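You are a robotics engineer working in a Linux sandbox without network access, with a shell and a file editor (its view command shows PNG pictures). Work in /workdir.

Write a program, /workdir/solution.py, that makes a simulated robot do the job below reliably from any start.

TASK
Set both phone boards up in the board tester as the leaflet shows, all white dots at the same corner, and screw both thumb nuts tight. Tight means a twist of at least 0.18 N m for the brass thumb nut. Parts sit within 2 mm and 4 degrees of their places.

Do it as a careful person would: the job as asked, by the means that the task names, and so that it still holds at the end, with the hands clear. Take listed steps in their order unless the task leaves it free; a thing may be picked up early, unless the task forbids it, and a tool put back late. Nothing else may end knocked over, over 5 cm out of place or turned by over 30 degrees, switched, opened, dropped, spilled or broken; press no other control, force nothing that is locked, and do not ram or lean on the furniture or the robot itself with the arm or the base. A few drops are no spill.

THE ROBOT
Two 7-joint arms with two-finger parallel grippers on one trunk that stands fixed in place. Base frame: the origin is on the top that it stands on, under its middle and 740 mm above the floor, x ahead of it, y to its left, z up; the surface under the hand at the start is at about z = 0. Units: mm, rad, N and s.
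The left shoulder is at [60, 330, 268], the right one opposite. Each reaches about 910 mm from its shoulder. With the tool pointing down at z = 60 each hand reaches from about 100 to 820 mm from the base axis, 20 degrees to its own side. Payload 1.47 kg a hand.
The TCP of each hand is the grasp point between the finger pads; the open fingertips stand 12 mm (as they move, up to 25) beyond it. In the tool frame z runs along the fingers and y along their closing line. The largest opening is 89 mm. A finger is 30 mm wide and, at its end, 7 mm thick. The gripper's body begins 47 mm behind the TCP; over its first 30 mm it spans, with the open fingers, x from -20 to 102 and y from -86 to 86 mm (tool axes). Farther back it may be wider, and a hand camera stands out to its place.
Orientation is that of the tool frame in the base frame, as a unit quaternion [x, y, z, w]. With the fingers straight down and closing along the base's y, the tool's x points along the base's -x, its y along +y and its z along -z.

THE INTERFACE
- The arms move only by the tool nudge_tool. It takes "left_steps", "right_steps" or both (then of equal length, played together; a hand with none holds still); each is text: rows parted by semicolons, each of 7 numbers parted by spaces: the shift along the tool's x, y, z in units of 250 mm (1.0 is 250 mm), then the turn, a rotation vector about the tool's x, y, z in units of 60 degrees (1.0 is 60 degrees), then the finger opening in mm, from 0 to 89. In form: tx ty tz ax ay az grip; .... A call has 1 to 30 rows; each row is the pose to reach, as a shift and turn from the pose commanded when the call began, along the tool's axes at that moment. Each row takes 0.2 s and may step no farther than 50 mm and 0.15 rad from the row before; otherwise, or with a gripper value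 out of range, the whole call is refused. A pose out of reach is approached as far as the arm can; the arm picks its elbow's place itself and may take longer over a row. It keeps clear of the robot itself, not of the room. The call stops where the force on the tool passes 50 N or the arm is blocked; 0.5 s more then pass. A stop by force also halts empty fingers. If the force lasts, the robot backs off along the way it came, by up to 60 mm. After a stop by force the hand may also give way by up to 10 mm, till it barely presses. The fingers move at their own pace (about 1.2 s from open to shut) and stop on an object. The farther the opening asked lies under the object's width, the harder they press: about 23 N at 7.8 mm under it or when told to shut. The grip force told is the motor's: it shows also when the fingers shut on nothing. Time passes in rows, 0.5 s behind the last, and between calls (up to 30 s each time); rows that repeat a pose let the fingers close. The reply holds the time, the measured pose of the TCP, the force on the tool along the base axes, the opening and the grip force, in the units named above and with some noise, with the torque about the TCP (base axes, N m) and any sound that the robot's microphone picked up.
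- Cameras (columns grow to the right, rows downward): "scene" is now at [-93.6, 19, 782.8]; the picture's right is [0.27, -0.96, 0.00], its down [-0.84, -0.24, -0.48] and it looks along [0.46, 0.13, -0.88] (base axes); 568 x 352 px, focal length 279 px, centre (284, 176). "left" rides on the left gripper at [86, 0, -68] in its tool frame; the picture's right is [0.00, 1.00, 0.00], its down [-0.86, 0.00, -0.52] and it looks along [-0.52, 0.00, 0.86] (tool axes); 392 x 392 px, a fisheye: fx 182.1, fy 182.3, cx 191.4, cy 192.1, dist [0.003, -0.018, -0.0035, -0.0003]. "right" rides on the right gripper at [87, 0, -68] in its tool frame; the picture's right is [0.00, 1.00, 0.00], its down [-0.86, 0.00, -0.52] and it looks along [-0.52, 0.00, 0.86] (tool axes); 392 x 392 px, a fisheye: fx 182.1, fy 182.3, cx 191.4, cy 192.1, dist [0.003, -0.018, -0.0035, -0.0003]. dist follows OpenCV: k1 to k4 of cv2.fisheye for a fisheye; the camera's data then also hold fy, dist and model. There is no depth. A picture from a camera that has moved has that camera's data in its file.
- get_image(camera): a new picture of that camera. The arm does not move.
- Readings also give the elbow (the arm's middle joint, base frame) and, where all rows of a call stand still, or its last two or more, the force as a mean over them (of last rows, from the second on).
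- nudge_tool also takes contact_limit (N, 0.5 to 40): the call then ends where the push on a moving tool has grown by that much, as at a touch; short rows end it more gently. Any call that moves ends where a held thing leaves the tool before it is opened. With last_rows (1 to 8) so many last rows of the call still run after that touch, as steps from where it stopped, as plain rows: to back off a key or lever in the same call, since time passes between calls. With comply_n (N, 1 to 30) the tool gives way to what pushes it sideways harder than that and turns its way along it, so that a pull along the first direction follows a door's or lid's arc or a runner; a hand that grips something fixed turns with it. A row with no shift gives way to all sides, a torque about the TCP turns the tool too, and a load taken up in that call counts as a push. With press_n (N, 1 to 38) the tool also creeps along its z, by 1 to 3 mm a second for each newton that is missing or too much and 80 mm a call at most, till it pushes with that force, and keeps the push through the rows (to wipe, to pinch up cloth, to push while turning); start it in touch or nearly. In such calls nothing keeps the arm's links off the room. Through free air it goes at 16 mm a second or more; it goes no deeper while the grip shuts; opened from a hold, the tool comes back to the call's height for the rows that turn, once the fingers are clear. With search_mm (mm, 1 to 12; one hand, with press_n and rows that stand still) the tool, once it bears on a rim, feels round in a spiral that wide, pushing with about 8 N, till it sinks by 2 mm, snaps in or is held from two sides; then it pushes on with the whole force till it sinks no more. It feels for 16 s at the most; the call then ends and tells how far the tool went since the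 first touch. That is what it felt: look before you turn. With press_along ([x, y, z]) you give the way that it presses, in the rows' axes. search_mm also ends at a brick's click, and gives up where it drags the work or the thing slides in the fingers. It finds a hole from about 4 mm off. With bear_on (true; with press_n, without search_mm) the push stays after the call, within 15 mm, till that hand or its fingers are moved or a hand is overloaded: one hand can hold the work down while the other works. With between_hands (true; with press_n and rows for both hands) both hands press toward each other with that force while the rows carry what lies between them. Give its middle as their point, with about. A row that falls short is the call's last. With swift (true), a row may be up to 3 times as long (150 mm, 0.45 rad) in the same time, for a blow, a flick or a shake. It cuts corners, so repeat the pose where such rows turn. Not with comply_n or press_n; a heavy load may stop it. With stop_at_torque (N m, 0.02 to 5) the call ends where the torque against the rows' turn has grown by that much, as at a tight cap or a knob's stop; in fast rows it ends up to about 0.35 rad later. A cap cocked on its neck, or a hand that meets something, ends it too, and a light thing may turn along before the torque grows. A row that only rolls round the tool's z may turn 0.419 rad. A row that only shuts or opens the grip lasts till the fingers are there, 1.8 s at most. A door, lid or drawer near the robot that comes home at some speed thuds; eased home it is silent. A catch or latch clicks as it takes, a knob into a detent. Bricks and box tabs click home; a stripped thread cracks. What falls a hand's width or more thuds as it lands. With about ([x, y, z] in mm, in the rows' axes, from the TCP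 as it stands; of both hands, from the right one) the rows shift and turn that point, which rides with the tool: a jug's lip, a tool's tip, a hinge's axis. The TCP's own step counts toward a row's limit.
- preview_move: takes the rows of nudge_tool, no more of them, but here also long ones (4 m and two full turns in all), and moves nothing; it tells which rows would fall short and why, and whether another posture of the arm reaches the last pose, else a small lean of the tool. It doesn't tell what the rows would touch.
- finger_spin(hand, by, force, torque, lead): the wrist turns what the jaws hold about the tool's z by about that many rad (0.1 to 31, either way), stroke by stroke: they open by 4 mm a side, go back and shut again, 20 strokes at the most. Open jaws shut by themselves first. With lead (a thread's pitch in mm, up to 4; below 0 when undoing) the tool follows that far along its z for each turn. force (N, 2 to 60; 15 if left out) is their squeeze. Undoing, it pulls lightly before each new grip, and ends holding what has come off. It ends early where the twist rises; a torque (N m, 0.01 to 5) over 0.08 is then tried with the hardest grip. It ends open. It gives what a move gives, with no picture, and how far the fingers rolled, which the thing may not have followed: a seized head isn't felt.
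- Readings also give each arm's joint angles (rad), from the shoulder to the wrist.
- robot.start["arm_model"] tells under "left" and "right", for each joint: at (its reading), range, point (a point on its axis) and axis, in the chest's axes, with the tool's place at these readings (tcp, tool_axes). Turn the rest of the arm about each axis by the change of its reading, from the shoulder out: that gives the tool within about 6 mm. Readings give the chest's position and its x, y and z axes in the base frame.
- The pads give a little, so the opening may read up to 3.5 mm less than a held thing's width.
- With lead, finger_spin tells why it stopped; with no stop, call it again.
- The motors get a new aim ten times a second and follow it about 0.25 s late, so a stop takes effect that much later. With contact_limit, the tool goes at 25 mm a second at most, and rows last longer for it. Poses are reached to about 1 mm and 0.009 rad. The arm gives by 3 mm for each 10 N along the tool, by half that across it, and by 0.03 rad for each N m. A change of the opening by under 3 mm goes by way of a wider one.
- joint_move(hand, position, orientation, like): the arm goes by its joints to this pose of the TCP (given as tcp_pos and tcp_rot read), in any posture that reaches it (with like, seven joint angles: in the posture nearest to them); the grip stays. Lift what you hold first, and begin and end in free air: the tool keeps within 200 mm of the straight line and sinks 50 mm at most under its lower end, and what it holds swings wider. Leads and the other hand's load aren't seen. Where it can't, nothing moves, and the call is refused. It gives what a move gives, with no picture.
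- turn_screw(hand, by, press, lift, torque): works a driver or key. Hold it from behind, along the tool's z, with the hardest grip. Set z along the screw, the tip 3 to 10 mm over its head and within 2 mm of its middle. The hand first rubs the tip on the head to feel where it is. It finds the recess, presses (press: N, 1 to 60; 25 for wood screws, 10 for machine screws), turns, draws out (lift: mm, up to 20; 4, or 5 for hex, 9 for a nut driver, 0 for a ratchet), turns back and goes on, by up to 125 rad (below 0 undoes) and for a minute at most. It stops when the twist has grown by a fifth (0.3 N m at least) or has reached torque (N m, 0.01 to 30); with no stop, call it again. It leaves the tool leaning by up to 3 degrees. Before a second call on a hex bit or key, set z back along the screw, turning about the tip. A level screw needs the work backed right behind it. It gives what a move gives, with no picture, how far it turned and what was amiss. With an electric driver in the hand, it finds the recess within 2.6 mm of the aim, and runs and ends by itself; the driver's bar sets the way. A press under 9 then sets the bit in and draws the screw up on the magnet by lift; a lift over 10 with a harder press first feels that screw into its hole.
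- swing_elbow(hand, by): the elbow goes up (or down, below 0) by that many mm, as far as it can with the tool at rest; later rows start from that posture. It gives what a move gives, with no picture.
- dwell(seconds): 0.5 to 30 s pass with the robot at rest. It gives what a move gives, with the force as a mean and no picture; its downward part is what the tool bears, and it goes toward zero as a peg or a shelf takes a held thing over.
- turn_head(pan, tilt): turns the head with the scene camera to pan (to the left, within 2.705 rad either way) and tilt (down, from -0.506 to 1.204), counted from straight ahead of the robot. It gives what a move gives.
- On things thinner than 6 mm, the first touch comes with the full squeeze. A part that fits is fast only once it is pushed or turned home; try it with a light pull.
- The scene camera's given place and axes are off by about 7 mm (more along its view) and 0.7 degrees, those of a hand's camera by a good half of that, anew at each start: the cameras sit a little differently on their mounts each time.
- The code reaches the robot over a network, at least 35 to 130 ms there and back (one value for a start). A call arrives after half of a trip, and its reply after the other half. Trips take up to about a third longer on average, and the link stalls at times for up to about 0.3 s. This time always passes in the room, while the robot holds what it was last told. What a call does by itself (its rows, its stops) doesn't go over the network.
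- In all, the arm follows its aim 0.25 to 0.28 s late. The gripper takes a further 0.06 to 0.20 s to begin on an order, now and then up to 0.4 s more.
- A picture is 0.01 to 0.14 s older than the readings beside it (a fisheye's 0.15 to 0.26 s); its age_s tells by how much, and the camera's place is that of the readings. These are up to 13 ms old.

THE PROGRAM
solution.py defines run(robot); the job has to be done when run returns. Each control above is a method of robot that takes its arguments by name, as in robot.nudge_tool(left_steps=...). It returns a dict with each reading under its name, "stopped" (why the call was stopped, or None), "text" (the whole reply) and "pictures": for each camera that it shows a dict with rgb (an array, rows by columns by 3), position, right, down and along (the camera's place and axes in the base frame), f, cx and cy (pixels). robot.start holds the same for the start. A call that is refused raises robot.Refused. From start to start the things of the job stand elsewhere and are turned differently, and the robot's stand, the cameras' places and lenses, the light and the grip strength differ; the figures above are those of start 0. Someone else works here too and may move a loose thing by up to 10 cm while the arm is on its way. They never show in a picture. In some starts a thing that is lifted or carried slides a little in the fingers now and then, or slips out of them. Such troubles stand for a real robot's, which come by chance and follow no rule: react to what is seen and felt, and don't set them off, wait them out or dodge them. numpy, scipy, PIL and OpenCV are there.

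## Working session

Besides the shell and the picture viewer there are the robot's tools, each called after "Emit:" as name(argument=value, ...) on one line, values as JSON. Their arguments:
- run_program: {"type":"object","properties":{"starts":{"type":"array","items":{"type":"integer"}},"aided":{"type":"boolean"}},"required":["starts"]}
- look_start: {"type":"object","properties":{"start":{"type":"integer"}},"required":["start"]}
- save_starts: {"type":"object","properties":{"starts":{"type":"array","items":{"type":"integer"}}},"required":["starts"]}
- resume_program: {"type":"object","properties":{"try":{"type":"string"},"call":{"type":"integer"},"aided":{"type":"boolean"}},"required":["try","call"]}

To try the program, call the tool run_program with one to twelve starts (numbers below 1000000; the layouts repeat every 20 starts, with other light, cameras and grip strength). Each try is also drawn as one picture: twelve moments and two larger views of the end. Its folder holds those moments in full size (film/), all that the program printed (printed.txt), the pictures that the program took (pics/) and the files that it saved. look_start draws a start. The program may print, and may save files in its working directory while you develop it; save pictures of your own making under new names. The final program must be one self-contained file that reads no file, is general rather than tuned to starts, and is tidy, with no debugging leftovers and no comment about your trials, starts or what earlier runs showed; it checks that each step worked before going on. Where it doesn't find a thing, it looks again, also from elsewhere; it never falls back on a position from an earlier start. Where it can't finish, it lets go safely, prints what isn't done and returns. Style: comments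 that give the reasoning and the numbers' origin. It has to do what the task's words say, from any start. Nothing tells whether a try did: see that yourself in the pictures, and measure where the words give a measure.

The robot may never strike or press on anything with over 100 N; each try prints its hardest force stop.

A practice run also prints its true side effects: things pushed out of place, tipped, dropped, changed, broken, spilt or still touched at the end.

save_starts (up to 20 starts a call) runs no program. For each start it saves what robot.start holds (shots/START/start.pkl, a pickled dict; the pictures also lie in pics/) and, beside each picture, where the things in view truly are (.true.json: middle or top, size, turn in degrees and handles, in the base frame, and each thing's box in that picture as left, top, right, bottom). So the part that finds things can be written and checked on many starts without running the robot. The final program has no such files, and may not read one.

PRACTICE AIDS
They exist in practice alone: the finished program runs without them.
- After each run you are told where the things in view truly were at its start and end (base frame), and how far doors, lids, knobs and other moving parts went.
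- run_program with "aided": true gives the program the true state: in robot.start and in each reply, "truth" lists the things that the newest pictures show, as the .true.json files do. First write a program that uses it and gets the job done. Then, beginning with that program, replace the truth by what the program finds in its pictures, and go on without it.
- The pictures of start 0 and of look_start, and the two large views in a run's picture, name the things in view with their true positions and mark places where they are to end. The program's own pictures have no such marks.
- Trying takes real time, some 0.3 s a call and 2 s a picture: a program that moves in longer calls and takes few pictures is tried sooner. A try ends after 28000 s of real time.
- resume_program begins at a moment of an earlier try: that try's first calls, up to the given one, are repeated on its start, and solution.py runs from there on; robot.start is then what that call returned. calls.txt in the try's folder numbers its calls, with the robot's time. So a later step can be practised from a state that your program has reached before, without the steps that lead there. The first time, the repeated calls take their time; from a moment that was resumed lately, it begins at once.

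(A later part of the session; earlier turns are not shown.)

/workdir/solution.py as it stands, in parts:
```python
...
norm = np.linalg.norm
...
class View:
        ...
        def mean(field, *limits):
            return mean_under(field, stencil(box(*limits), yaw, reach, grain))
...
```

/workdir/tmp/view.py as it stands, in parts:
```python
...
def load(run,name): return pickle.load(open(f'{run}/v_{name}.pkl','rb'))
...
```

Emit:
run_program(starts=[310,311,312,313,314])

```text
start 310: the program ran to its end; ended at 1043 s after 579 calls; force stops 0; side effects: none; picture: runs/053_start310/film.png
truly, at the start (base frame, mm): tester base middle [374.0, 99.0, 29.0], turned 151.0 degrees; locating plate middle [389.0, 349.0, 22.0], turned -84.0 degrees; signal board middle [445.0, -91.0, 19.0], turned -95.0 degrees; pin plate middle [474.0, 358.0, 22.0], turned -84.0 degrees; logic board middle [374.0, -85.0, 19.0], turned -95.0 degrees; pressure plate middle [305.0, 340.0, 21.0], turned -84.0 degrees; brass thumb nut middle [381.0, -180.0, 17.0], turned 134.0 degrees; brass thumb nut middle [439.0, -161.0, 17.0], turned -95.0 degrees; board rest middle [407.0, -116.0, 9.0], turned -95.0 degrees; board tester leaflet middle [604.0, 7.0, 133.0], turned -90.0 degrees; plate rest middle [389.0, 349.0, 9.0], turned -84.0 degrees; insulating tape middle [660.0, -400.0, 10.0], turned -90.0 degrees
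truly, at the end (base frame, mm): tester base middle [373.0, 99.0, 29.0], turned 151.0 degrees; locating plate middle [374.0, 98.0, 25.0], turned 151.0 degrees; pin plate middle [374.0, 98.0, 34.0], turned 151.0 degrees; logic board middle [374.0, 98.0, 37.0], turned 151.0 degrees; pressure plate middle [373.0, 98.0, 42.0], turned 151.0 degrees; brass thumb nut middle [415.0, 75.0, 54.0], turned -146.0 degrees; brass thumb nut middle [331.0, 122.0, 54.0], turned -120.0 degrees; board tester leaflet middle [604.0, 7.0, 133.0], turned -90.0 degrees; plate rest middle [389.0, 349.0, 9.0], turned -84.0 degrees; board rest middle [407.0, -116.0, 9.0], turned -95.0 degrees
Both boards are set up in the tester and both thumb nuts are tight.

start 311: the program ran to its end; ended at 821 s after 552 calls; force stops 0; side effects: none; picture: runs/053_start311/film.png
truly, at the start (base frame, mm): tester base middle [438.0, 242.0, 29.0], turned 123.0 degrees; locating plate middle [402.0, 453.0, 22.0], turned -86.0 degrees; signal board middle [381.0, 68.0, 19.0], turned -89.0 degrees; pin plate middle [487.0, 458.0, 22.0], turned -86.0 degrees; logic board middle [309.0, 67.0, 19.0], turned -89.0 degrees; pressure plate middle [317.0, 447.0, 21.0], turned -86.0 degrees; brass thumb nut middle [243.0, -139.0, 8.0], turned 121.0 degrees; brass thumb nut middle [486.0, -16.0, 8.0], turned 90.0 degrees; plate rest middle [402.0, 453.0, 9.0], turned -86.0 degrees; board rest middle [345.0, 40.0, 9.0], turned -89.0 degrees; board tester leaflet middle [657.0, 172.0, 133.0], turned -89.0 degrees; insulating tape middle [660.0, -300.0, 10.0], turned -90.0 degrees
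truly, at the end (base frame, mm): tester base middle [438.0, 243.0, 29.0], turned 123.0 degrees; locating plate middle [438.0, 243.0, 25.0], turned 123.0 degrees; pin plate middle [438.0, 242.0, 34.0], turned 123.0 degrees; logic board middle [438.0, 242.0, 37.0], turned 123.0 degrees; pressure plate middle [438.0, 243.0, 42.0], turned 124.0 degrees; brass thumb nut middle [412.0, 283.0, 54.0], turned 93.0 degrees; brass thumb nut middle [464.0, 203.0, 54.0], turned -25.0 degrees; plate rest middle [402.0, 453.0, 9.0], turned -86.0 degrees; board tester leaflet middle [657.0, 172.0, 133.0], turned -89.0 degrees; board rest middle [345.0, 40.0, 9.0], turned -89.0 degrees
Trying again: the fingers did not close on the thumb nut
Trying again: the left arm cannot get there
Both boards are set up in the tester and both thumb nuts are tight.

start 312: the program ran to its end; ended at 1012 s after 609 calls; force stops 0; side effects: none; picture: runs/053_start312/film.png
truly, at the start (base frame, mm): tester base middle [287.0, 131.0, 29.0], turned 37.0 degrees; locating plate middle [350.0, 369.0, 22.0], turned -94.0 degrees; signal board middle [350.0, -75.0, 19.0], turned -110.0 degrees; pin plate middle [435.0, 363.0, 22.0], turned -94.0 degrees; logic board middle [283.0, -50.0, 19.0], turned -110.0 degrees; pressure plate middle [266.0, 376.0, 21.0], turned -94.0 degrees; brass thumb nut middle [283.0, -131.0, 17.0], turned -54.0 degrees; brass thumb nut middle [468.0, -96.0, 8.0], turned 45.0 degrees; board rest middle [307.0, -89.0, 9.0], turned -110.0 degrees; board tester leaflet middle [600.0, 162.0, 133.0], turned -91.0 degrees; insulating tape middle [610.0, -350.0, 10.0], turned -90.0 degrees; plate rest middle [350.0, 369.0, 9.0], turned -94.0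 degrees
truly, at the end (base frame, mm): tester base middle [286.0, 132.0, 29.0], turned 38.0 degrees; locating plate middle [286.0, 131.0, 25.0], turned 38.0 degrees; pin plate middle [286.0, 131.0, 34.0], turned 37.0 degrees; logic board middle [286.0, 131.0, 37.0], turned 38.0 degrees; pressure plate middle [286.0, 131.0, 42.0], turned 37.0 degrees; brass thumb nut middle [324.0, 161.0, 54.0], turned -145.0 degrees; brass thumb nut middle [248.0, 102.0, 54.0], turned -93.0 degrees; plate rest middle [350.0, 369.0, 9.0], turned -94.0 degrees; board tester leaflet middle [600.0, 162.0, 133.0], turned -91.0 degrees; board rest middle [307.0, -89.0, 9.0], turned -110.0 degrees
Trying again: the pin plate does not go onto the posts
Trying again: the pressure plate is not in its place
Both boards are set up in the tester and both thumb nuts are tight.

start 313: the program ran to its end; ended at 883 s after 582 calls; force stops 0; side effects: none; picture: runs/053_start313/film.png
truly, at the start (base frame, mm): tester base middle [352.0, 2.0, 29.0], turned -19.0 degrees; locating plate middle [338.0, 207.0, 22.0], turned -67.0 degrees; signal board middle [421.0, -143.0, 19.0], turned -82.0 degrees; pin plate middle [416.0, 241.0, 22.0], turned -67.0 degrees; logic board middle [350.0, -153.0, 19.0], turned -82.0 degrees; pressure plate middle [260.0, 174.0, 21.0], turned -67.0 degrees; brass thumb nut middle [153.0, -44.0, 8.0], turned -29.0 degrees; brass thumb nut middle [461.0, -221.0, 17.0], turned 156.0 degrees; board rest middle [389.0, -175.0, 9.0], turned -82.0 degrees; board tester leaflet middle [623.0, -26.0, 133.0], turned -93.0 degrees; plate rest middle [338.0, 207.0, 9.0], turned -67.0 degrees; insulating tape middle [660.0, -450.0, 10.0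], turned -90.0 degrees
truly, at the end (base frame, mm): tester base middle [352.0, 3.0, 29.0], turned -20.0 degrees; locating plate middle [352.0, 3.0, 25.0], turned -20.0 degrees; pin plate middle [351.0, 3.0, 34.0], turned -20.0 degrees; logic board middle [351.0, 3.0, 37.0], turned -20.0 degrees; pressure plate middle [352.0, 3.0, 42.0], turned -20.0 degrees; brass thumb nut middle [397.0, -13.0, 54.0], turned -106.0 degrees; brass thumb nut middle [307.0, 19.0, 54.0], turned -88.0 degrees; board tester leaflet middle [623.0, -26.0, 133.0], turned -93.0 degrees; board rest middle [389.0, -175.0, 9.0], turned -82.0 degrees; plate rest middle [338.0, 207.0, 9.0], turned -67.0 degrees
Trying again: the pressure plate slipped out of the fingers
Both boards are set up in the tester and both thumb nuts are tight.

start 314: the program ran to its end; ended at 777 s after 489 calls; force stops 0; side effects: none; picture: runs/053_start314/film.png
truly, at the start (base frame, mm): tester base middle [301.0, 193.0, 29.0], turned -142.0 degrees; locating plate middle [353.0, 402.0, 22.0], turned -102.0 degrees; signal board middle [326.0, -3.0, 19.0], turned -105.0 degrees; pin plate middle [437.0, 385.0, 22.0], turned -102.0 degrees; logic board middle [257.0, 16.0, 19.0], turned -105.0 degrees; pressure plate middle [270.0, 420.0, 21.0], turned -102.0 degrees; brass thumb nut middle [284.0, -215.0, 8.0], turned 50.0 degrees; brass thumb nut middle [402.0, -142.0, 8.0], turned 132.0 degrees; board tester leaflet middle [605.0, 155.0, 133.0], turned -91.0 degrees; board rest middle [284.0, -20.0, 9.0], turned -105.0 degrees; plate rest middle [353.0, 402.0, 9.0], turned -102.0 degrees
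truly, at the end (base frame, mm): tester base middle [301.0, 193.0, 29.0], turned -142.0 degrees; locating plate middle [301.0, 193.0, 25.0], turned -142.0 degrees; pin plate middle [300.0, 193.0, 34.0], turned -142.0 degrees; logic board middle [300.0, 193.0, 37.0], turned -142.0 degrees; pressure plate middle [301.0, 193.0, 42.0], turned -142.0 degrees; brass thumb nut middle [338.0, 223.0, 54.0], turned 97.0 degrees; brass thumb nut middle [263.0, 163.0, 54.0], turned 36.0 degrees; board rest middle [284.0, -20.0, 9.0], turned -105.0 degrees; plate rest middle [353.0, 402.0, 9.0], turned -102.0 degrees; board tester leaflet middle [605.0, 155.0, 133.0], turned -91.0 degrees
Both boards are set up in the tester and both thumb nuts are tight.
```

```bash
cd /workdir; md5sum solution.py tmp/final_b.py; sed -n 160,240p solution.py; sed -n 1655,1780p solution.py; cat runs/053_start310/pics/011_left.json
```

```text
9090660f68a17ea8a54124033c415ea7  solution.py
9090660f68a17ea8a54124033c415ea7  tmp/final_b.py
    @property
    def width(self):
        return np.ptp(self.outline[:, 1])

    @property
    def length(self):
        return np.ptp(self.outline[:, 0])


POST_X = 48.0
POST_TOP = 58.0
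THREAD_TOP = 52.0
BASE_TOP = 20.0
DOT_RADIUS = 3.5


def plate(name, colour, width, top, seat, patches=()):
    outline = box(-60, 60, -width / 2, width / 2)
    dot = (-54.2, 6 - width / 2)
    edges = [edge_points(outline, top, top, 3.5, inset=4), ring_points(*dot, DOT_RADIUS, top),
             ring_points(POST_X, 0, 3.4, top), ring_points(-POST_X, 0, 3.4, top)]
    edges += [edge_points(polygon, top, 0, 3.5, inset=1) for _, polygon in patches]
    return Shape(name, colour, outline, top, np.vstack(edges), list(patches), seat, dot)


def board(name, colour, seat, chips):
    """A 1.2 mm board with chips 1.5 high. These end only 1 mm from its long sides, where
    the two edges would blur into one, so those stretches are left out."""
    outline = np.array([(-31, -13), (31, -13), (31, 3), (19, 3), (19, 13), (-31, 13)], float)
    rim, edges, patches = edge_points(outline, 1.2, 1.2, 1.5, inset=1), [], []
    for chip_colour, x0, x1 in chips:
        rim = rim[(rim[:, 0] < x0 - 1.5) | (rim[:, 0] > x1 + 1.5)]
        patches.append((chip_colour, box(x0, x1, -12, 12)))
        points = edge_points(patches[-1][1], 2.7, 1.5, 2, inset=1.5)
        edges.append(points[np.abs(points[:, 3]) > 0.5])
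    return Shape(name, colour, outline, 1.2, np.vstack([rim, *edges]), patches, seat)


def underside(shape, colour, height):
    """The same part lying upside down, on its chips or on its pocket's walls."""
    outline = shape.outline[::-1] * (1, -1)
    windows = [patch for patch in shape.patches if patch[0] is None]
    edges = [edge_points(outline, height, shape.top, shape.width / 14, inset=shape.width / 12)]
    edges += [edge_points(polygon, height, 0, 3.5, inset=1) for _, polygon in windows]
    edges += [ring_points(x, 0, 3.4, height) for x in (-POST_X, POST_X) if shape.dot]
    return Shape(shape.name, colour, outline, height, np.vstack(edges), windows)


# The base's rounded rim shows as an edge 1 mm under its top.
BASE = Shape("tester base", "grey", box(-75, 75, -45, 45), BASE_TOP,
             np.vstack([edge_points(box(-74.85, 74.85, -44.85, 44.85), 19, 19, 4, inset=2),
                        ring_points(-66.8, -36.2, DOT_RADIUS, BASE_TOP)]),
             [(None, box(-64, 64, -30, 30))], dot=(-66.8, -36.2))
LOCATING = plate("locating plate", "black", 52, 6.0, 20.0)
SIGNAL = board("signal board", "green", 26.0, [("grey", -22, -6.1), ("grey", 0.1, 12)])
PIN = plate("pin plate", "orange", 44, 6.0, 29.0)
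LOGIC = board("logic board", "blue", 35.0, [("copper", -20, -8.1), ("black", -3, 11)])
PRESSURE = plate("pressure plate", "red", 40, 8.0, 38.0, [(None, box(-14, 14, -7, 7))])
STACK = [LOCATING, SIGNAL, PIN, LOGIC, PRESSURE]
CHIP_TOP = 2.7
WALL = 3.0      # the height of the walls round a board's pocket
UNDERSIDE = {shape: underside(shape, colour, height) for shape, colour, height in (
    (LOCATING, "black", 9.0), (SIGNAL, "bare green", CHIP_TOP), (PIN, "orange", 9.0),
    (LOGIC, "blue", CHIP_TOP), (PRESSURE, "red", 8.0))}

# The nut is a knurled head on a narrower hub. Its top face ends 0.6 mm short of the knurl.
NUT_RADIUS, NUT_HEIGHT, HUB_RADIUS, HUB_HEIGHT, BORE_RADIUS = 13.0, 15.0, 8.0, 6.0, 3.1
HEAD_HEIGHT, HEAD_MIDDLE = NUT_HEIGHT - HUB_HEIGHT, (HUB_HEIGHT + NUT_HEIGHT) / 2
NUT = Shape("thumb nut", "brass", disc(0, 0, NUT_RADIUS), NUT_HEIGHT,
            np.vstack([ring_points(0, 0, NUT_RADIUS - 0.6, NUT_HEIGHT, HEAD_HEIGHT, 40),
                       ring_points(0, 0, BORE_RADIUS, NUT_HEIGHT, count=12)]),
            [(None, disc(0, 0, 4))], seat=46.0)
NUT_ON_HEAD = Shape(NUT.name, NUT.colour, NUT.outline, NUT_HEIGHT,
                    np.vstack([ring_points(0, 0, NUT_RADIUS - 0.6, HEAD_HEIGHT, HEAD_HEIGHT, 30),
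                               ring_points(0, 0, HUB_RADIUS - 0.4, NUT_HEIGHT, HUB_HEIGHT, 30),
                               ring_points(0, 0, BORE_RADIUS, NUT_HEIGHT, count=12)]), NUT.patches)

# The leaflet is a sheet 420 wide that leans back by 1 in 2 up to a height of 265.
LEAFLET_HALF, LEAFLET_SLOPE, LEAFLET_TOP = 210.0, 0.5, 265.0


        fit = measure(views, face, where)
        if not believable(view, face, fit):
            return where
        flat = grounded(views, face, fit.where)
        return fit.where if flat is None else flat

    def put_board(self, shape):
        """The fingertips land on the plate, or on the pocket's 3 mm walls, with the board
        just over the pocket; let go there, it slips in between the walls."""
        arm = self.arm
        target = self.aim(pose(shape.seat * UP))
        landing = at_height(target, max(target[2, 3], shape.seat + fingertip(shape.width)))
        arm.approach(landing, 6.5)
        arm.feel(shifted(landing, -1 * UP))
        if arm.tool[2, 3] > landing[2, 3] + 5:
            raise Setback(f"the {shape.name} met something over its pocket")
        arm.settle(at_height(target, arm.tool[2, 3]), 0.5)
        self.let_go()

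    def put_plate(self, shape):
        """The holes catch the posts' pointed ends within 1 mm. That is about as well as the
        arm can be aimed, so a plate that lands on the ends (17 mm and more over its seat) is
        pressed on, or else felt home. The fingertips land before it does, and it slides down
        the rest of the way."""
        arm = self.arm
        target = self.aim(pose(shape.seat * UP))
        arm.approach(target, POST_TOP + 2 - shape.seat)
        for search in (None, 0, 3, 4, 0):
            on_ends = (arm.tool @ self.load.held)[2, 3] > THREAD_TOP
            if search is not None:
                arm.press(search if on_ends else 0)
            arm.feel(at_height(arm.tool, target[2, 3] - 3))
            self.check_hold()
            if arm.tool[2, 3] < target[2, 3] + DEPTH + 5:
                return self.let_go()
        raise Setback(f"the {shape.name} does not go onto the posts")

    def sits(self, shape):
        """Tell whether a part lies in its place; coax a board that lies just beside it."""
        for _ in range(4):
            view, stack = self.inspect(shape)
            seat = stack @ pose(shape.seat * UP)
            fit = fit_edges([view], shape, seat, FLAT if shape.is_board else ANY_HEIGHT)
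            near = (believable(view, shape, fit) and abs(fit.where[2, 3] - seat[2, 3]) < 5
                    and close(at_height(fit.where, seat[2, 3]), seat, 2, rad(2.5)))
            if not shape.is_board:      # the posts leave a plate no other place so near
                return near and dot_contrast(view, shape, fit.where) > 0.08
            where = fit.where if near else self.examine(view, shape, seat)
            if where is None or apart(where, seat) > 25 or abs(yaw_of(inv(seat) @ where)) > rad(20):
                return False
            if self.press_home(shape, where, seat):
                return True
        return False

    def press_home(self, shape, where, seat):
        """Touch a board with the shut fingertips and tell whether it lies in its pocket; on a
        wall it stands 2.5 mm higher. From there it is dragged on, 4 mm farther than needed,
        since up to 3.5 are lost in the give of arm and pads, and the far wall stops it."""
        arm = self.arm
        turn = np.pi * (where[:3, 0] @ arm.tool[:3, 0] < 0)
        start, end = (grip_pose((*item[:2, 3], shape.seat + CHIP_TOP), yaw_of(item) + turn, 0, 0)
                      for item in (where, seat))
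        arm.grip(4)
        arm.move(line(arm.tool, at_height(start, arm.tool[2, 3])))
        arm.approach(start, 9, fall=3)
        touched = arm.feel(shifted(start, -3 * UP))
        home = touched and abs(arm.tool[2, 3] - start[2, 3]) < 1.3
        if touched and not home:
            way = (end[:3, 3] - start[:3, 3]) / (apart(end, start) + 1e-6)
            arm.drag(shifted(end, 4 * way), stride=0.5, force=3)
            self.square_up(shape, end)
        arm.rise()
        arm.grip(OPEN)
        return home

    def square_up(self, shape, over_seat):
        """A board with one long edge up on a wall hardly slides. The fingers close 1 mm over
        the walls: they push that edge in, and pass over a board that lies in its pocket."""
        arm = self.arm
        tool = at_height(over_seat, shape.seat + WALL + 1 + fingertip(shape.width))
        arm.rise(arm.tool[2, 3] + 9)
        arm.grip(shape.width + PLAY)
        arm.move(line(arm.tool, at_height(tool, arm.tool[2, 3])))
        arm.approach(tool, fall=6)
        if arm.tool[2, 3] < tool[2, 3] + 1.5:
            arm.settle(tool, 0.6)
            arm.grip(shape.width - 6)
            arm.grip(shape.width + PLAY)

    def stack_next(self):
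        shape = STACK[self.stacked]
        face, where, grip, serves = self.close_in(shape)
        on_tester = apart(where, self.tester) < 60 and where[2, 3] > BASE_TOP - 5
        if on_tester and face is shape and close(at_height(where, 0), self.tester, 25, rad(20)):
            if self.sits(shape):
                self.stacked += 1
                return
            face, where, grip, serves = self.close_in(shape)
        # A plate that has dropped, or stands off its seat, may have a board askew under it.
        covers_board = shape in (PIN, PRESSURE)
        shaken, self.shaken = self.shaken, on_tester
        if covers_board and shaken and not on_tester:
            self.stacked -= 1
            return
        # It is no help to put a part back where it can only be taken awkwardly, and a board
        # easily falls off its narrow riser.
        if serves and abs(grip[0, 3]) < 1 and not on_tester and not shape.is_board:
            self.homes.setdefault(shape, where)
        elif shape in self.homes and apart(where, self.homes[shape]) < 20:
            del self.homes[shape]
        self.take(face, where, where @ grip, DEPTH + max(face.top - 3, 2))
        if not serves or (covers_board and on_tester):
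            raise Setback(f"the {shape.name} has to be set down and taken anew")
        if face is not shape:
            self.hand_over(shape)
            raise Setback(f"the {shape.name} lay upside down")
        if shape.is_board:
            self.put_board(shape)
        else:
            self.put_plate(shape)
        if not self.sits(shape):
            raise Setback(f"the {shape.name} is not in its place")
        self.stacked, self.shaken = self.stacked + 1, False

    # ------------------------------------------------------------------------ the nuts

{"position": [378.6, 109.0, 281.7], "right": [0.9158, -0.4016, -0.0049], "down": [-0.3736, -0.856, 0.3574], "along": [-0.1477, -0.3255, -0.9339], "f": 182.1, "cx": 191.4, "cy": 192.1, "fy": 182.3, "dist": [0.003, -0.018, -0.0035, -0.0003], "model": "fisheye", "age_s": 0.24}
```

Emit:
run_program(starts=[315,316,317,318,319])

```text
start 315: the program ran to its end; ended at 1173 s after 618 calls; force stops 0; side effects: none; picture: runs/054_start315/film.png
truly, at the start (base frame, mm): tester base middle [299.0, 172.0, 29.0], turned -88.0 degrees; locating plate middle [290.0, 372.0, 22.0], turned -90.0 degrees; signal board middle [320.0, -9.0, 19.0], turned -108.0 degrees; pin plate middle [375.0, 372.0, 22.0], turned -90.0 degrees; logic board middle [251.0, 13.0, 19.0], turned -108.0 degrees; pressure plate middle [205.0, 372.0, 21.0], turned -90.0 degrees; brass thumb nut middle [342.0, -158.0, 8.0], turned -129.0 degrees; brass thumb nut middle [343.0, -91.0, 12.0], turned -95.0 degrees; board rest middle [277.0, -25.0, 9.0], turned -108.0 degrees; board tester leaflet middle [577.0, 202.0, 133.0], turned -80.0 degrees; insulating tape middle [610.0, -350.0, 10.0], turned -90.0 degrees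; plate rest middle [290.0, 372.0, 9.0], turned -90.0 degrees
truly, at the end (base frame, mm): tester base middle [298.0, 172.0, 29.0], turned -88.0 degrees; locating plate middle [298.0, 172.0, 25.0], turned -88.0 degrees; pin plate middle [298.0, 173.0, 34.0], turned -88.0 degrees; logic board middle [299.0, 172.0, 37.0], turned -88.0 degrees; pressure plate middle [298.0, 172.0, 42.0], turned -88.0 degrees; brass thumb nut middle [296.0, 220.0, 54.0], turned 77.0 degrees; brass thumb nut middle [300.0, 124.0, 54.0], turned -151.0 degrees; board rest middle [277.0, -25.0, 9.0], turned -108.0 degrees; board tester leaflet middle [577.0, 202.0, 133.0], turned -80.0 degrees; plate rest middle [290.0, 372.0, 9.0], turned -90.0 degrees
Both boards are set up in the tester and both thumb nuts are tight.

start 316: the program ran to its end; ended at 932 s after 606 calls; force stops 0; side effects: none; picture: runs/054_start316/film.png
truly, at the start (base frame, mm): tester base middle [241.0, 188.0, 29.0], turned 151.0 degrees; locating plate middle [302.0, 395.0, 22.0], turned -87.0 degrees; signal board middle [385.0, 42.0, 19.0], turned -85.0 degrees; pin plate middle [387.0, 400.0, 22.0], turned -87.0 degrees; logic board middle [313.0, 36.0, 19.0], turned -85.0 degrees; pressure plate middle [217.0, 391.0, 21.0], turned -87.0 degrees; brass thumb nut middle [301.0, -102.0, 8.0], turned 37.0 degrees; brass thumb nut middle [469.0, -78.0, 8.0], turned 34.0 degrees; board tester leaflet middle [586.0, 256.0, 133.0], turned -94.0 degrees; board rest middle [352.0, 11.0, 9.0], turned -85.0 degrees; plate rest middle [302.0, 395.0, 9.0], turned -87.0 degrees; insulating tape middle [660.0, -300.0, 10.0], turned -90.0 degrees; enamel mug middle [650.0, 700.0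, 40.0], turned 60.0 degrees
truly, at the end (base frame, mm): tester base middle [240.0, 188.0, 29.0], turned 151.0 degrees; locating plate middle [241.0, 188.0, 25.0], turned 151.0 degrees; pin plate middle [241.0, 188.0, 34.0], turned 150.0 degrees; logic board middle [240.0, 188.0, 37.0], turned 151.0 degrees; pressure plate middle [241.0, 188.0, 42.0], turned 150.0 degrees; brass thumb nut middle [282.0, 165.0, 54.0], turned 108.0 degrees; brass thumb nut middle [199.0, 212.0, 54.0], turned 27.0 degrees; plate rest middle [302.0, 395.0, 9.0], turned -87.0 degrees; board rest middle [352.0, 11.0, 9.0], turned -85.0 degrees; board tester leaflet middle [586.0, 256.0, 133.0], turned -94.0 degrees
Trying again: the thumb nut was stopped over its post
Both boards are set up in the tester and both thumb nuts are tight.

start 317: the program ran to its end; ended at 942 s after 594 calls; force stops 0; side effects: none; picture: runs/054_start317/film.png
truly, at the start (base frame, mm): tester base middle [336.0, 132.0, 29.0], turned -118.0 degrees; locating plate middle [287.0, 378.0, 22.0], turned -97.0 degrees; signal board middle [362.0, -43.0, 19.0], turned -95.0 degrees; pin plate middle [372.0, 368.0, 22.0], turned -97.0 degrees; logic board middle [290.0, -36.0, 19.0], turned -95.0 degrees; pressure plate middle [203.0, 388.0, 21.0], turned -97.0 degrees; brass thumb nut middle [388.0, -151.0, 12.0], turned 118.0 degrees; brass thumb nut middle [405.0, -82.0, 12.0], turned -87.0 degrees; board rest middle [324.0, -68.0, 9.0], turned -95.0 degrees; board tester leaflet middle [559.0, 51.0, 133.0], turned -95.0 degrees; plate rest middle [287.0, 378.0, 9.0], turned -97.0 degrees; insulating tape middle [610.0, -350.0, 10.0], turned -90.0 degrees
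truly, at the end (base frame, mm): tester base middle [336.0, 133.0, 29.0], turned -118.0 degrees; locating plate middle [336.0, 133.0, 25.0], turned -118.0 degrees; pin plate middle [336.0, 132.0, 34.0], turned -118.0 degrees; logic board middle [336.0, 132.0, 37.0], turned -118.0 degrees; pressure plate middle [335.0, 133.0, 42.0], turned -118.0 degrees; brass thumb nut middle [358.0, 175.0, 54.0], turned -124.0 degrees; brass thumb nut middle [313.0, 91.0, 54.0], turned 27.0 degrees; board rest middle [324.0, -67.0, 9.0], turned -95.0 degrees; board tester leaflet middle [559.0, 51.0, 133.0], turned -95.0 degrees; plate rest middle [287.0, 378.0, 9.0], turned -97.0 degrees
Both boards are set up in the tester and both thumb nuts are tight.

start 318: the program ran to its end; ended at 1179 s after 711 calls; force stops 0; side effects: none; picture: runs/054_start318/film.png
truly, at the start (base frame, mm): tester base middle [231.0, 75.0, 29.0], turned -106.0 degrees; locating plate middle [412.0, 338.0, 22.0], turned -90.0 degrees; signal board middle [453.0, -60.0, 19.0], turned -91.0 degrees; pin plate middle [497.0, 338.0, 22.0], turned -90.0 degrees; logic board middle [381.0, -58.0, 19.0], turned -91.0 degrees; pressure plate middle [327.0, 338.0, 21.0], turned -90.0 degrees; brass thumb nut middle [198.0, -98.0, 8.0], turned 139.0 degrees; brass thumb nut middle [294.0, -151.0, 8.0], turned 115.0 degrees; board rest middle [417.0, -87.0, 9.0], turned -91.0 degrees; board tester leaflet middle [616.0, 24.0, 133.0], turned -91.0 degrees; plate rest middle [412.0, 338.0, 9.0], turned -90.0 degrees; insulating tape middle [660.0, -400.0, 10.0], turned -90.0 degrees
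truly, at the end (base frame, mm): tester base middle [232.0, 75.0, 29.0], turned -106.0 degrees; locating plate middle [232.0, 76.0, 25.0], turned -106.0 degrees; pin plate middle [232.0, 75.0, 34.0], turned -106.0 degrees; logic board middle [233.0, 75.0, 37.0], turned -106.0 degrees; pressure plate middle [232.0, 76.0, 42.0], turned -106.0 degrees; brass thumb nut middle [219.0, 29.0, 54.0], turned 3.0 degrees; brass thumb nut middle [245.0, 122.0, 54.0], turned -113.0 degrees; board rest middle [417.0, -87.0, 9.0], turned -91.0 degrees; board tester leaflet middle [616.0, 24.0, 133.0], turned -91.0 degrees; plate rest middle [412.0, 338.0, 9.0], turned -90.0 degrees
Trying again: the thumb nut slipped out of the fingers
Trying again: the fingers did not close on the thumb nut
Both boards are set up in the tester and both thumb nuts are tight.

start 319: the program ran to its end; ended at 896 s after 538 calls; force stops 0; side effects: none; picture: runs/054_start319/film.png
truly, at the start (base frame, mm): tester base middle [231.0, 166.0, 29.0], turned 104.0 degrees; locating plate middle [378.0, 378.0, 22.0], turned -72.0 degrees; signal board middle [368.0, -15.0, 19.0], turned -88.0 degrees; pin plate middle [459.0, 404.0, 22.0], turned -72.0 degrees; logic board middle [296.0, -17.0, 19.0], turned -88.0 degrees; pressure plate middle [297.0, 351.0, 21.0], turned -72.0 degrees; brass thumb nut middle [211.0, -17.0, 8.0], turned 64.0 degrees; brass thumb nut middle [472.0, -57.0, 8.0], turned -155.0 degrees; board rest middle [333.0, -44.0, 9.0], turned -88.0 degrees; plate rest middle [378.0, 378.0, 9.0], turned -72.0 degrees; board tester leaflet middle [645.0, 107.0, 133.0], turned -87.0 degrees
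truly, at the end (base frame, mm): tester base middle [230.0, 166.0, 29.0], turned 104.0 degrees; locating plate middle [231.0, 166.0, 25.0], turned 104.0 degrees; pin plate middle [230.0, 166.0, 34.0], turned 104.0 degrees; logic board middle [231.0, 166.0, 37.0], turned 104.0 degrees; pressure plate middle [230.0, 166.0, 42.0], turned 104.0 degrees; brass thumb nut middle [219.0, 213.0, 54.0], turned -9.0 degrees; brass thumb nut middle [242.0, 120.0, 54.0], turned 28.0 degrees; plate rest middle [378.0, 378.0, 9.0], turned -72.0 degrees; board rest middle [333.0, -44.0, 9.0], turned -88.0 degrees
Trying again: the logic board is not in the hand as it should be
Both boards are set up in the tester and both thumb nuts are tight.
```

```bash
cd /workdir; cat > tmp/sigsheet.py <<'EOF'
import json, glob, os, numpy as np, cv2
from PIL import Image, ImageDraw
T = {305:(398,79,173),306:(330,230.5,-11.5),307:(415.5,72,-21.5),308:(368,119.5,21),309:(333.5,159,-15),
     310:(373.5,99,151),311:(438,242.5,123),312:(286.5,131.5,37.5),313:(352,2.5,-19.5),314:(301,193,-142),
     315:(298.5,172,-88),316:(240.5,188,151),317:(336,132.5,-118),318:(231.5,75,-106),319:(230.5,166,104)}
def plan(png, t, z, g=0.5):
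    c = json.load(open(png[:-4]+'.json')); im = np.array(Image.open(png).convert('RGB'))
    if c.get('model') != 'fisheye': return None
    xs, ys = np.meshgrid(np.arange(-78,78,g), np.arange(46,-46,-g))
    a = np.radians(t[2])
    P = np.stack([t[0]+xs*np.cos(a)-ys*np.sin(a), t[1]+xs*np.sin(a)+ys*np.cos(a), np.full_like(xs,z)],-1)-c['position']
    q = P @ np.array([c['right'],c['down'],c['along']]).T
    d = np.linalg.norm(q[q.shape[0]//2,q.shape[1]//2])
    r = np.hypot(q[...,0],q[...,1]); th = np.arctan2(r,q[...,2]); k=c['dist']
    td = th*(1+k[0]*th**2+k[1]*th**4+k[2]*th**6+k[3]*th**8)
    u = c['cx']+c['f']*td*q[...,0]/r; v = c['cy']+c['fy']*td*q[...,1]/r
    if d > 200 or th[q.shape[0]//2,q.shape[1]//2] > 0.7: return None
    return cv2.remap(im,u.astype('f4'),v.astype('f4'),cv2.INTER_CUBIC)
tiles=[]
for s,t in T.items():
    run = glob.glob(f'runs/05[2-4]_start{s}')[0]
    best=None
    for png in sorted(glob.glob(run+'/pics/*_left.png')+glob.glob(run+'/pics/*_right.png')):
        p = plan(png,t,27.2)
        if p is None: continue
        f=p.astype(float); h,w=f.shape[:2]
        def m(x0,x1,y0,y1): return f[int(h/2-2*y1):int(h/2-2*y0),int(w/2+2*x0):int(w/2+2*x1)].mean((0,1))
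        def green(c): return (c[1]-max(c[0],c[2]))/(c.sum()+1)
        if min(green(m(-29,-24,-8,8)),green(m(15,28,-10,0)))>0.03 and m(-58,-38,8,20).sum()<260: best=(png,p)
    im=Image.fromarray(best[1]) if best else Image.new('RGB',(312,184))
    ImageDraw.Draw(im).text((3,3),f"{s} {os.path.basename(best[0]) if best else 'none'}",fill='yellow'); tiles.append(im)
W=Image.new('RGB',(312*4,184*4))
for i,im in enumerate(tiles): W.paste(im,(312*(i%4),184*(i//4)))
W.save('tmp/sigsheet.png')
EOF
python3 tmp/sigsheet.py; for s in 300 301 302 303 304; do echo "== $s"; cat runs/051_start$s/printed.txt; done; md5sum solution.py runs/05[1-4]_start3*/solution.py | awk '{print $1}' | sort | uniq -c
```

```text
== 300
Both boards are set up in the tester and both thumb nuts are tight.
== 301
Trying again: the thumb nut slipped out of the fingers
Both boards are set up in the tester and both thumb nuts are tight.
== 302
Both boards are set up in the tester and both thumb nuts are tight.
== 303
Both boards are set up in the tester and both thumb nuts are tight.
== 304
Both boards are set up in the tester and both thumb nuts are tight.
     21 9090660f68a17ea8a54124033c415ea7
```

View /workdir/tmp/sigsheet.png

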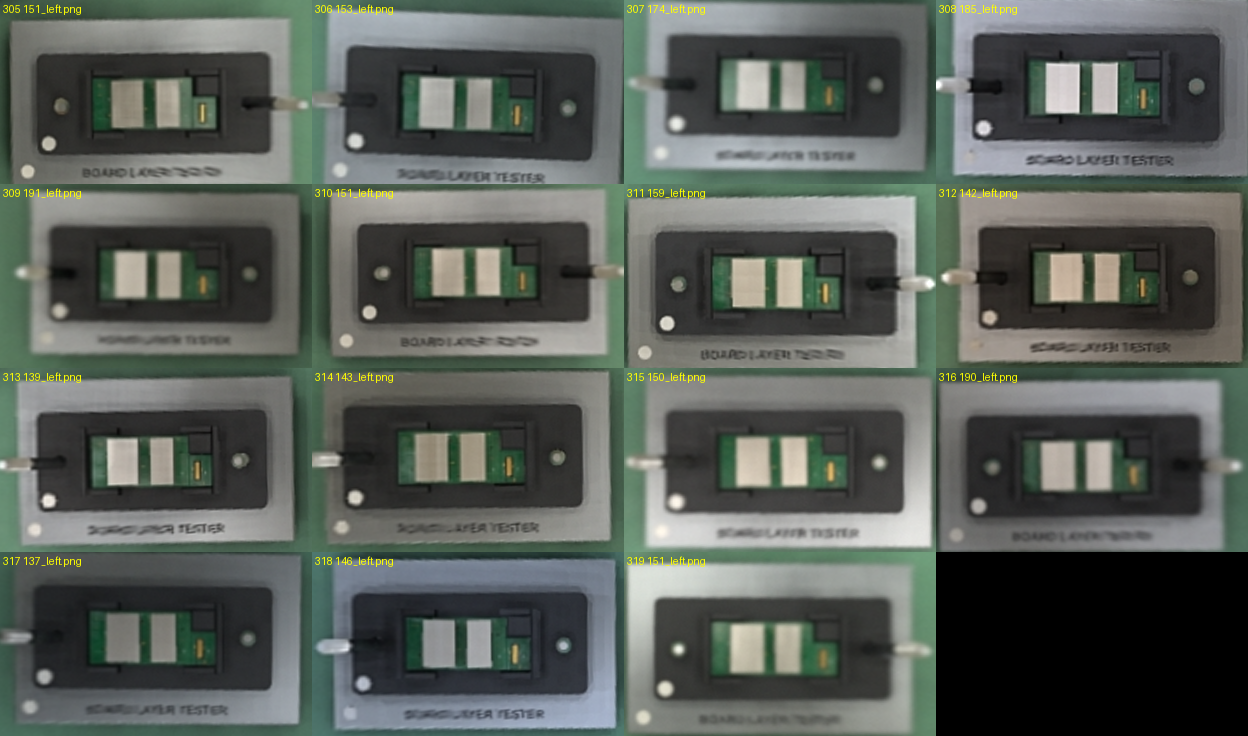

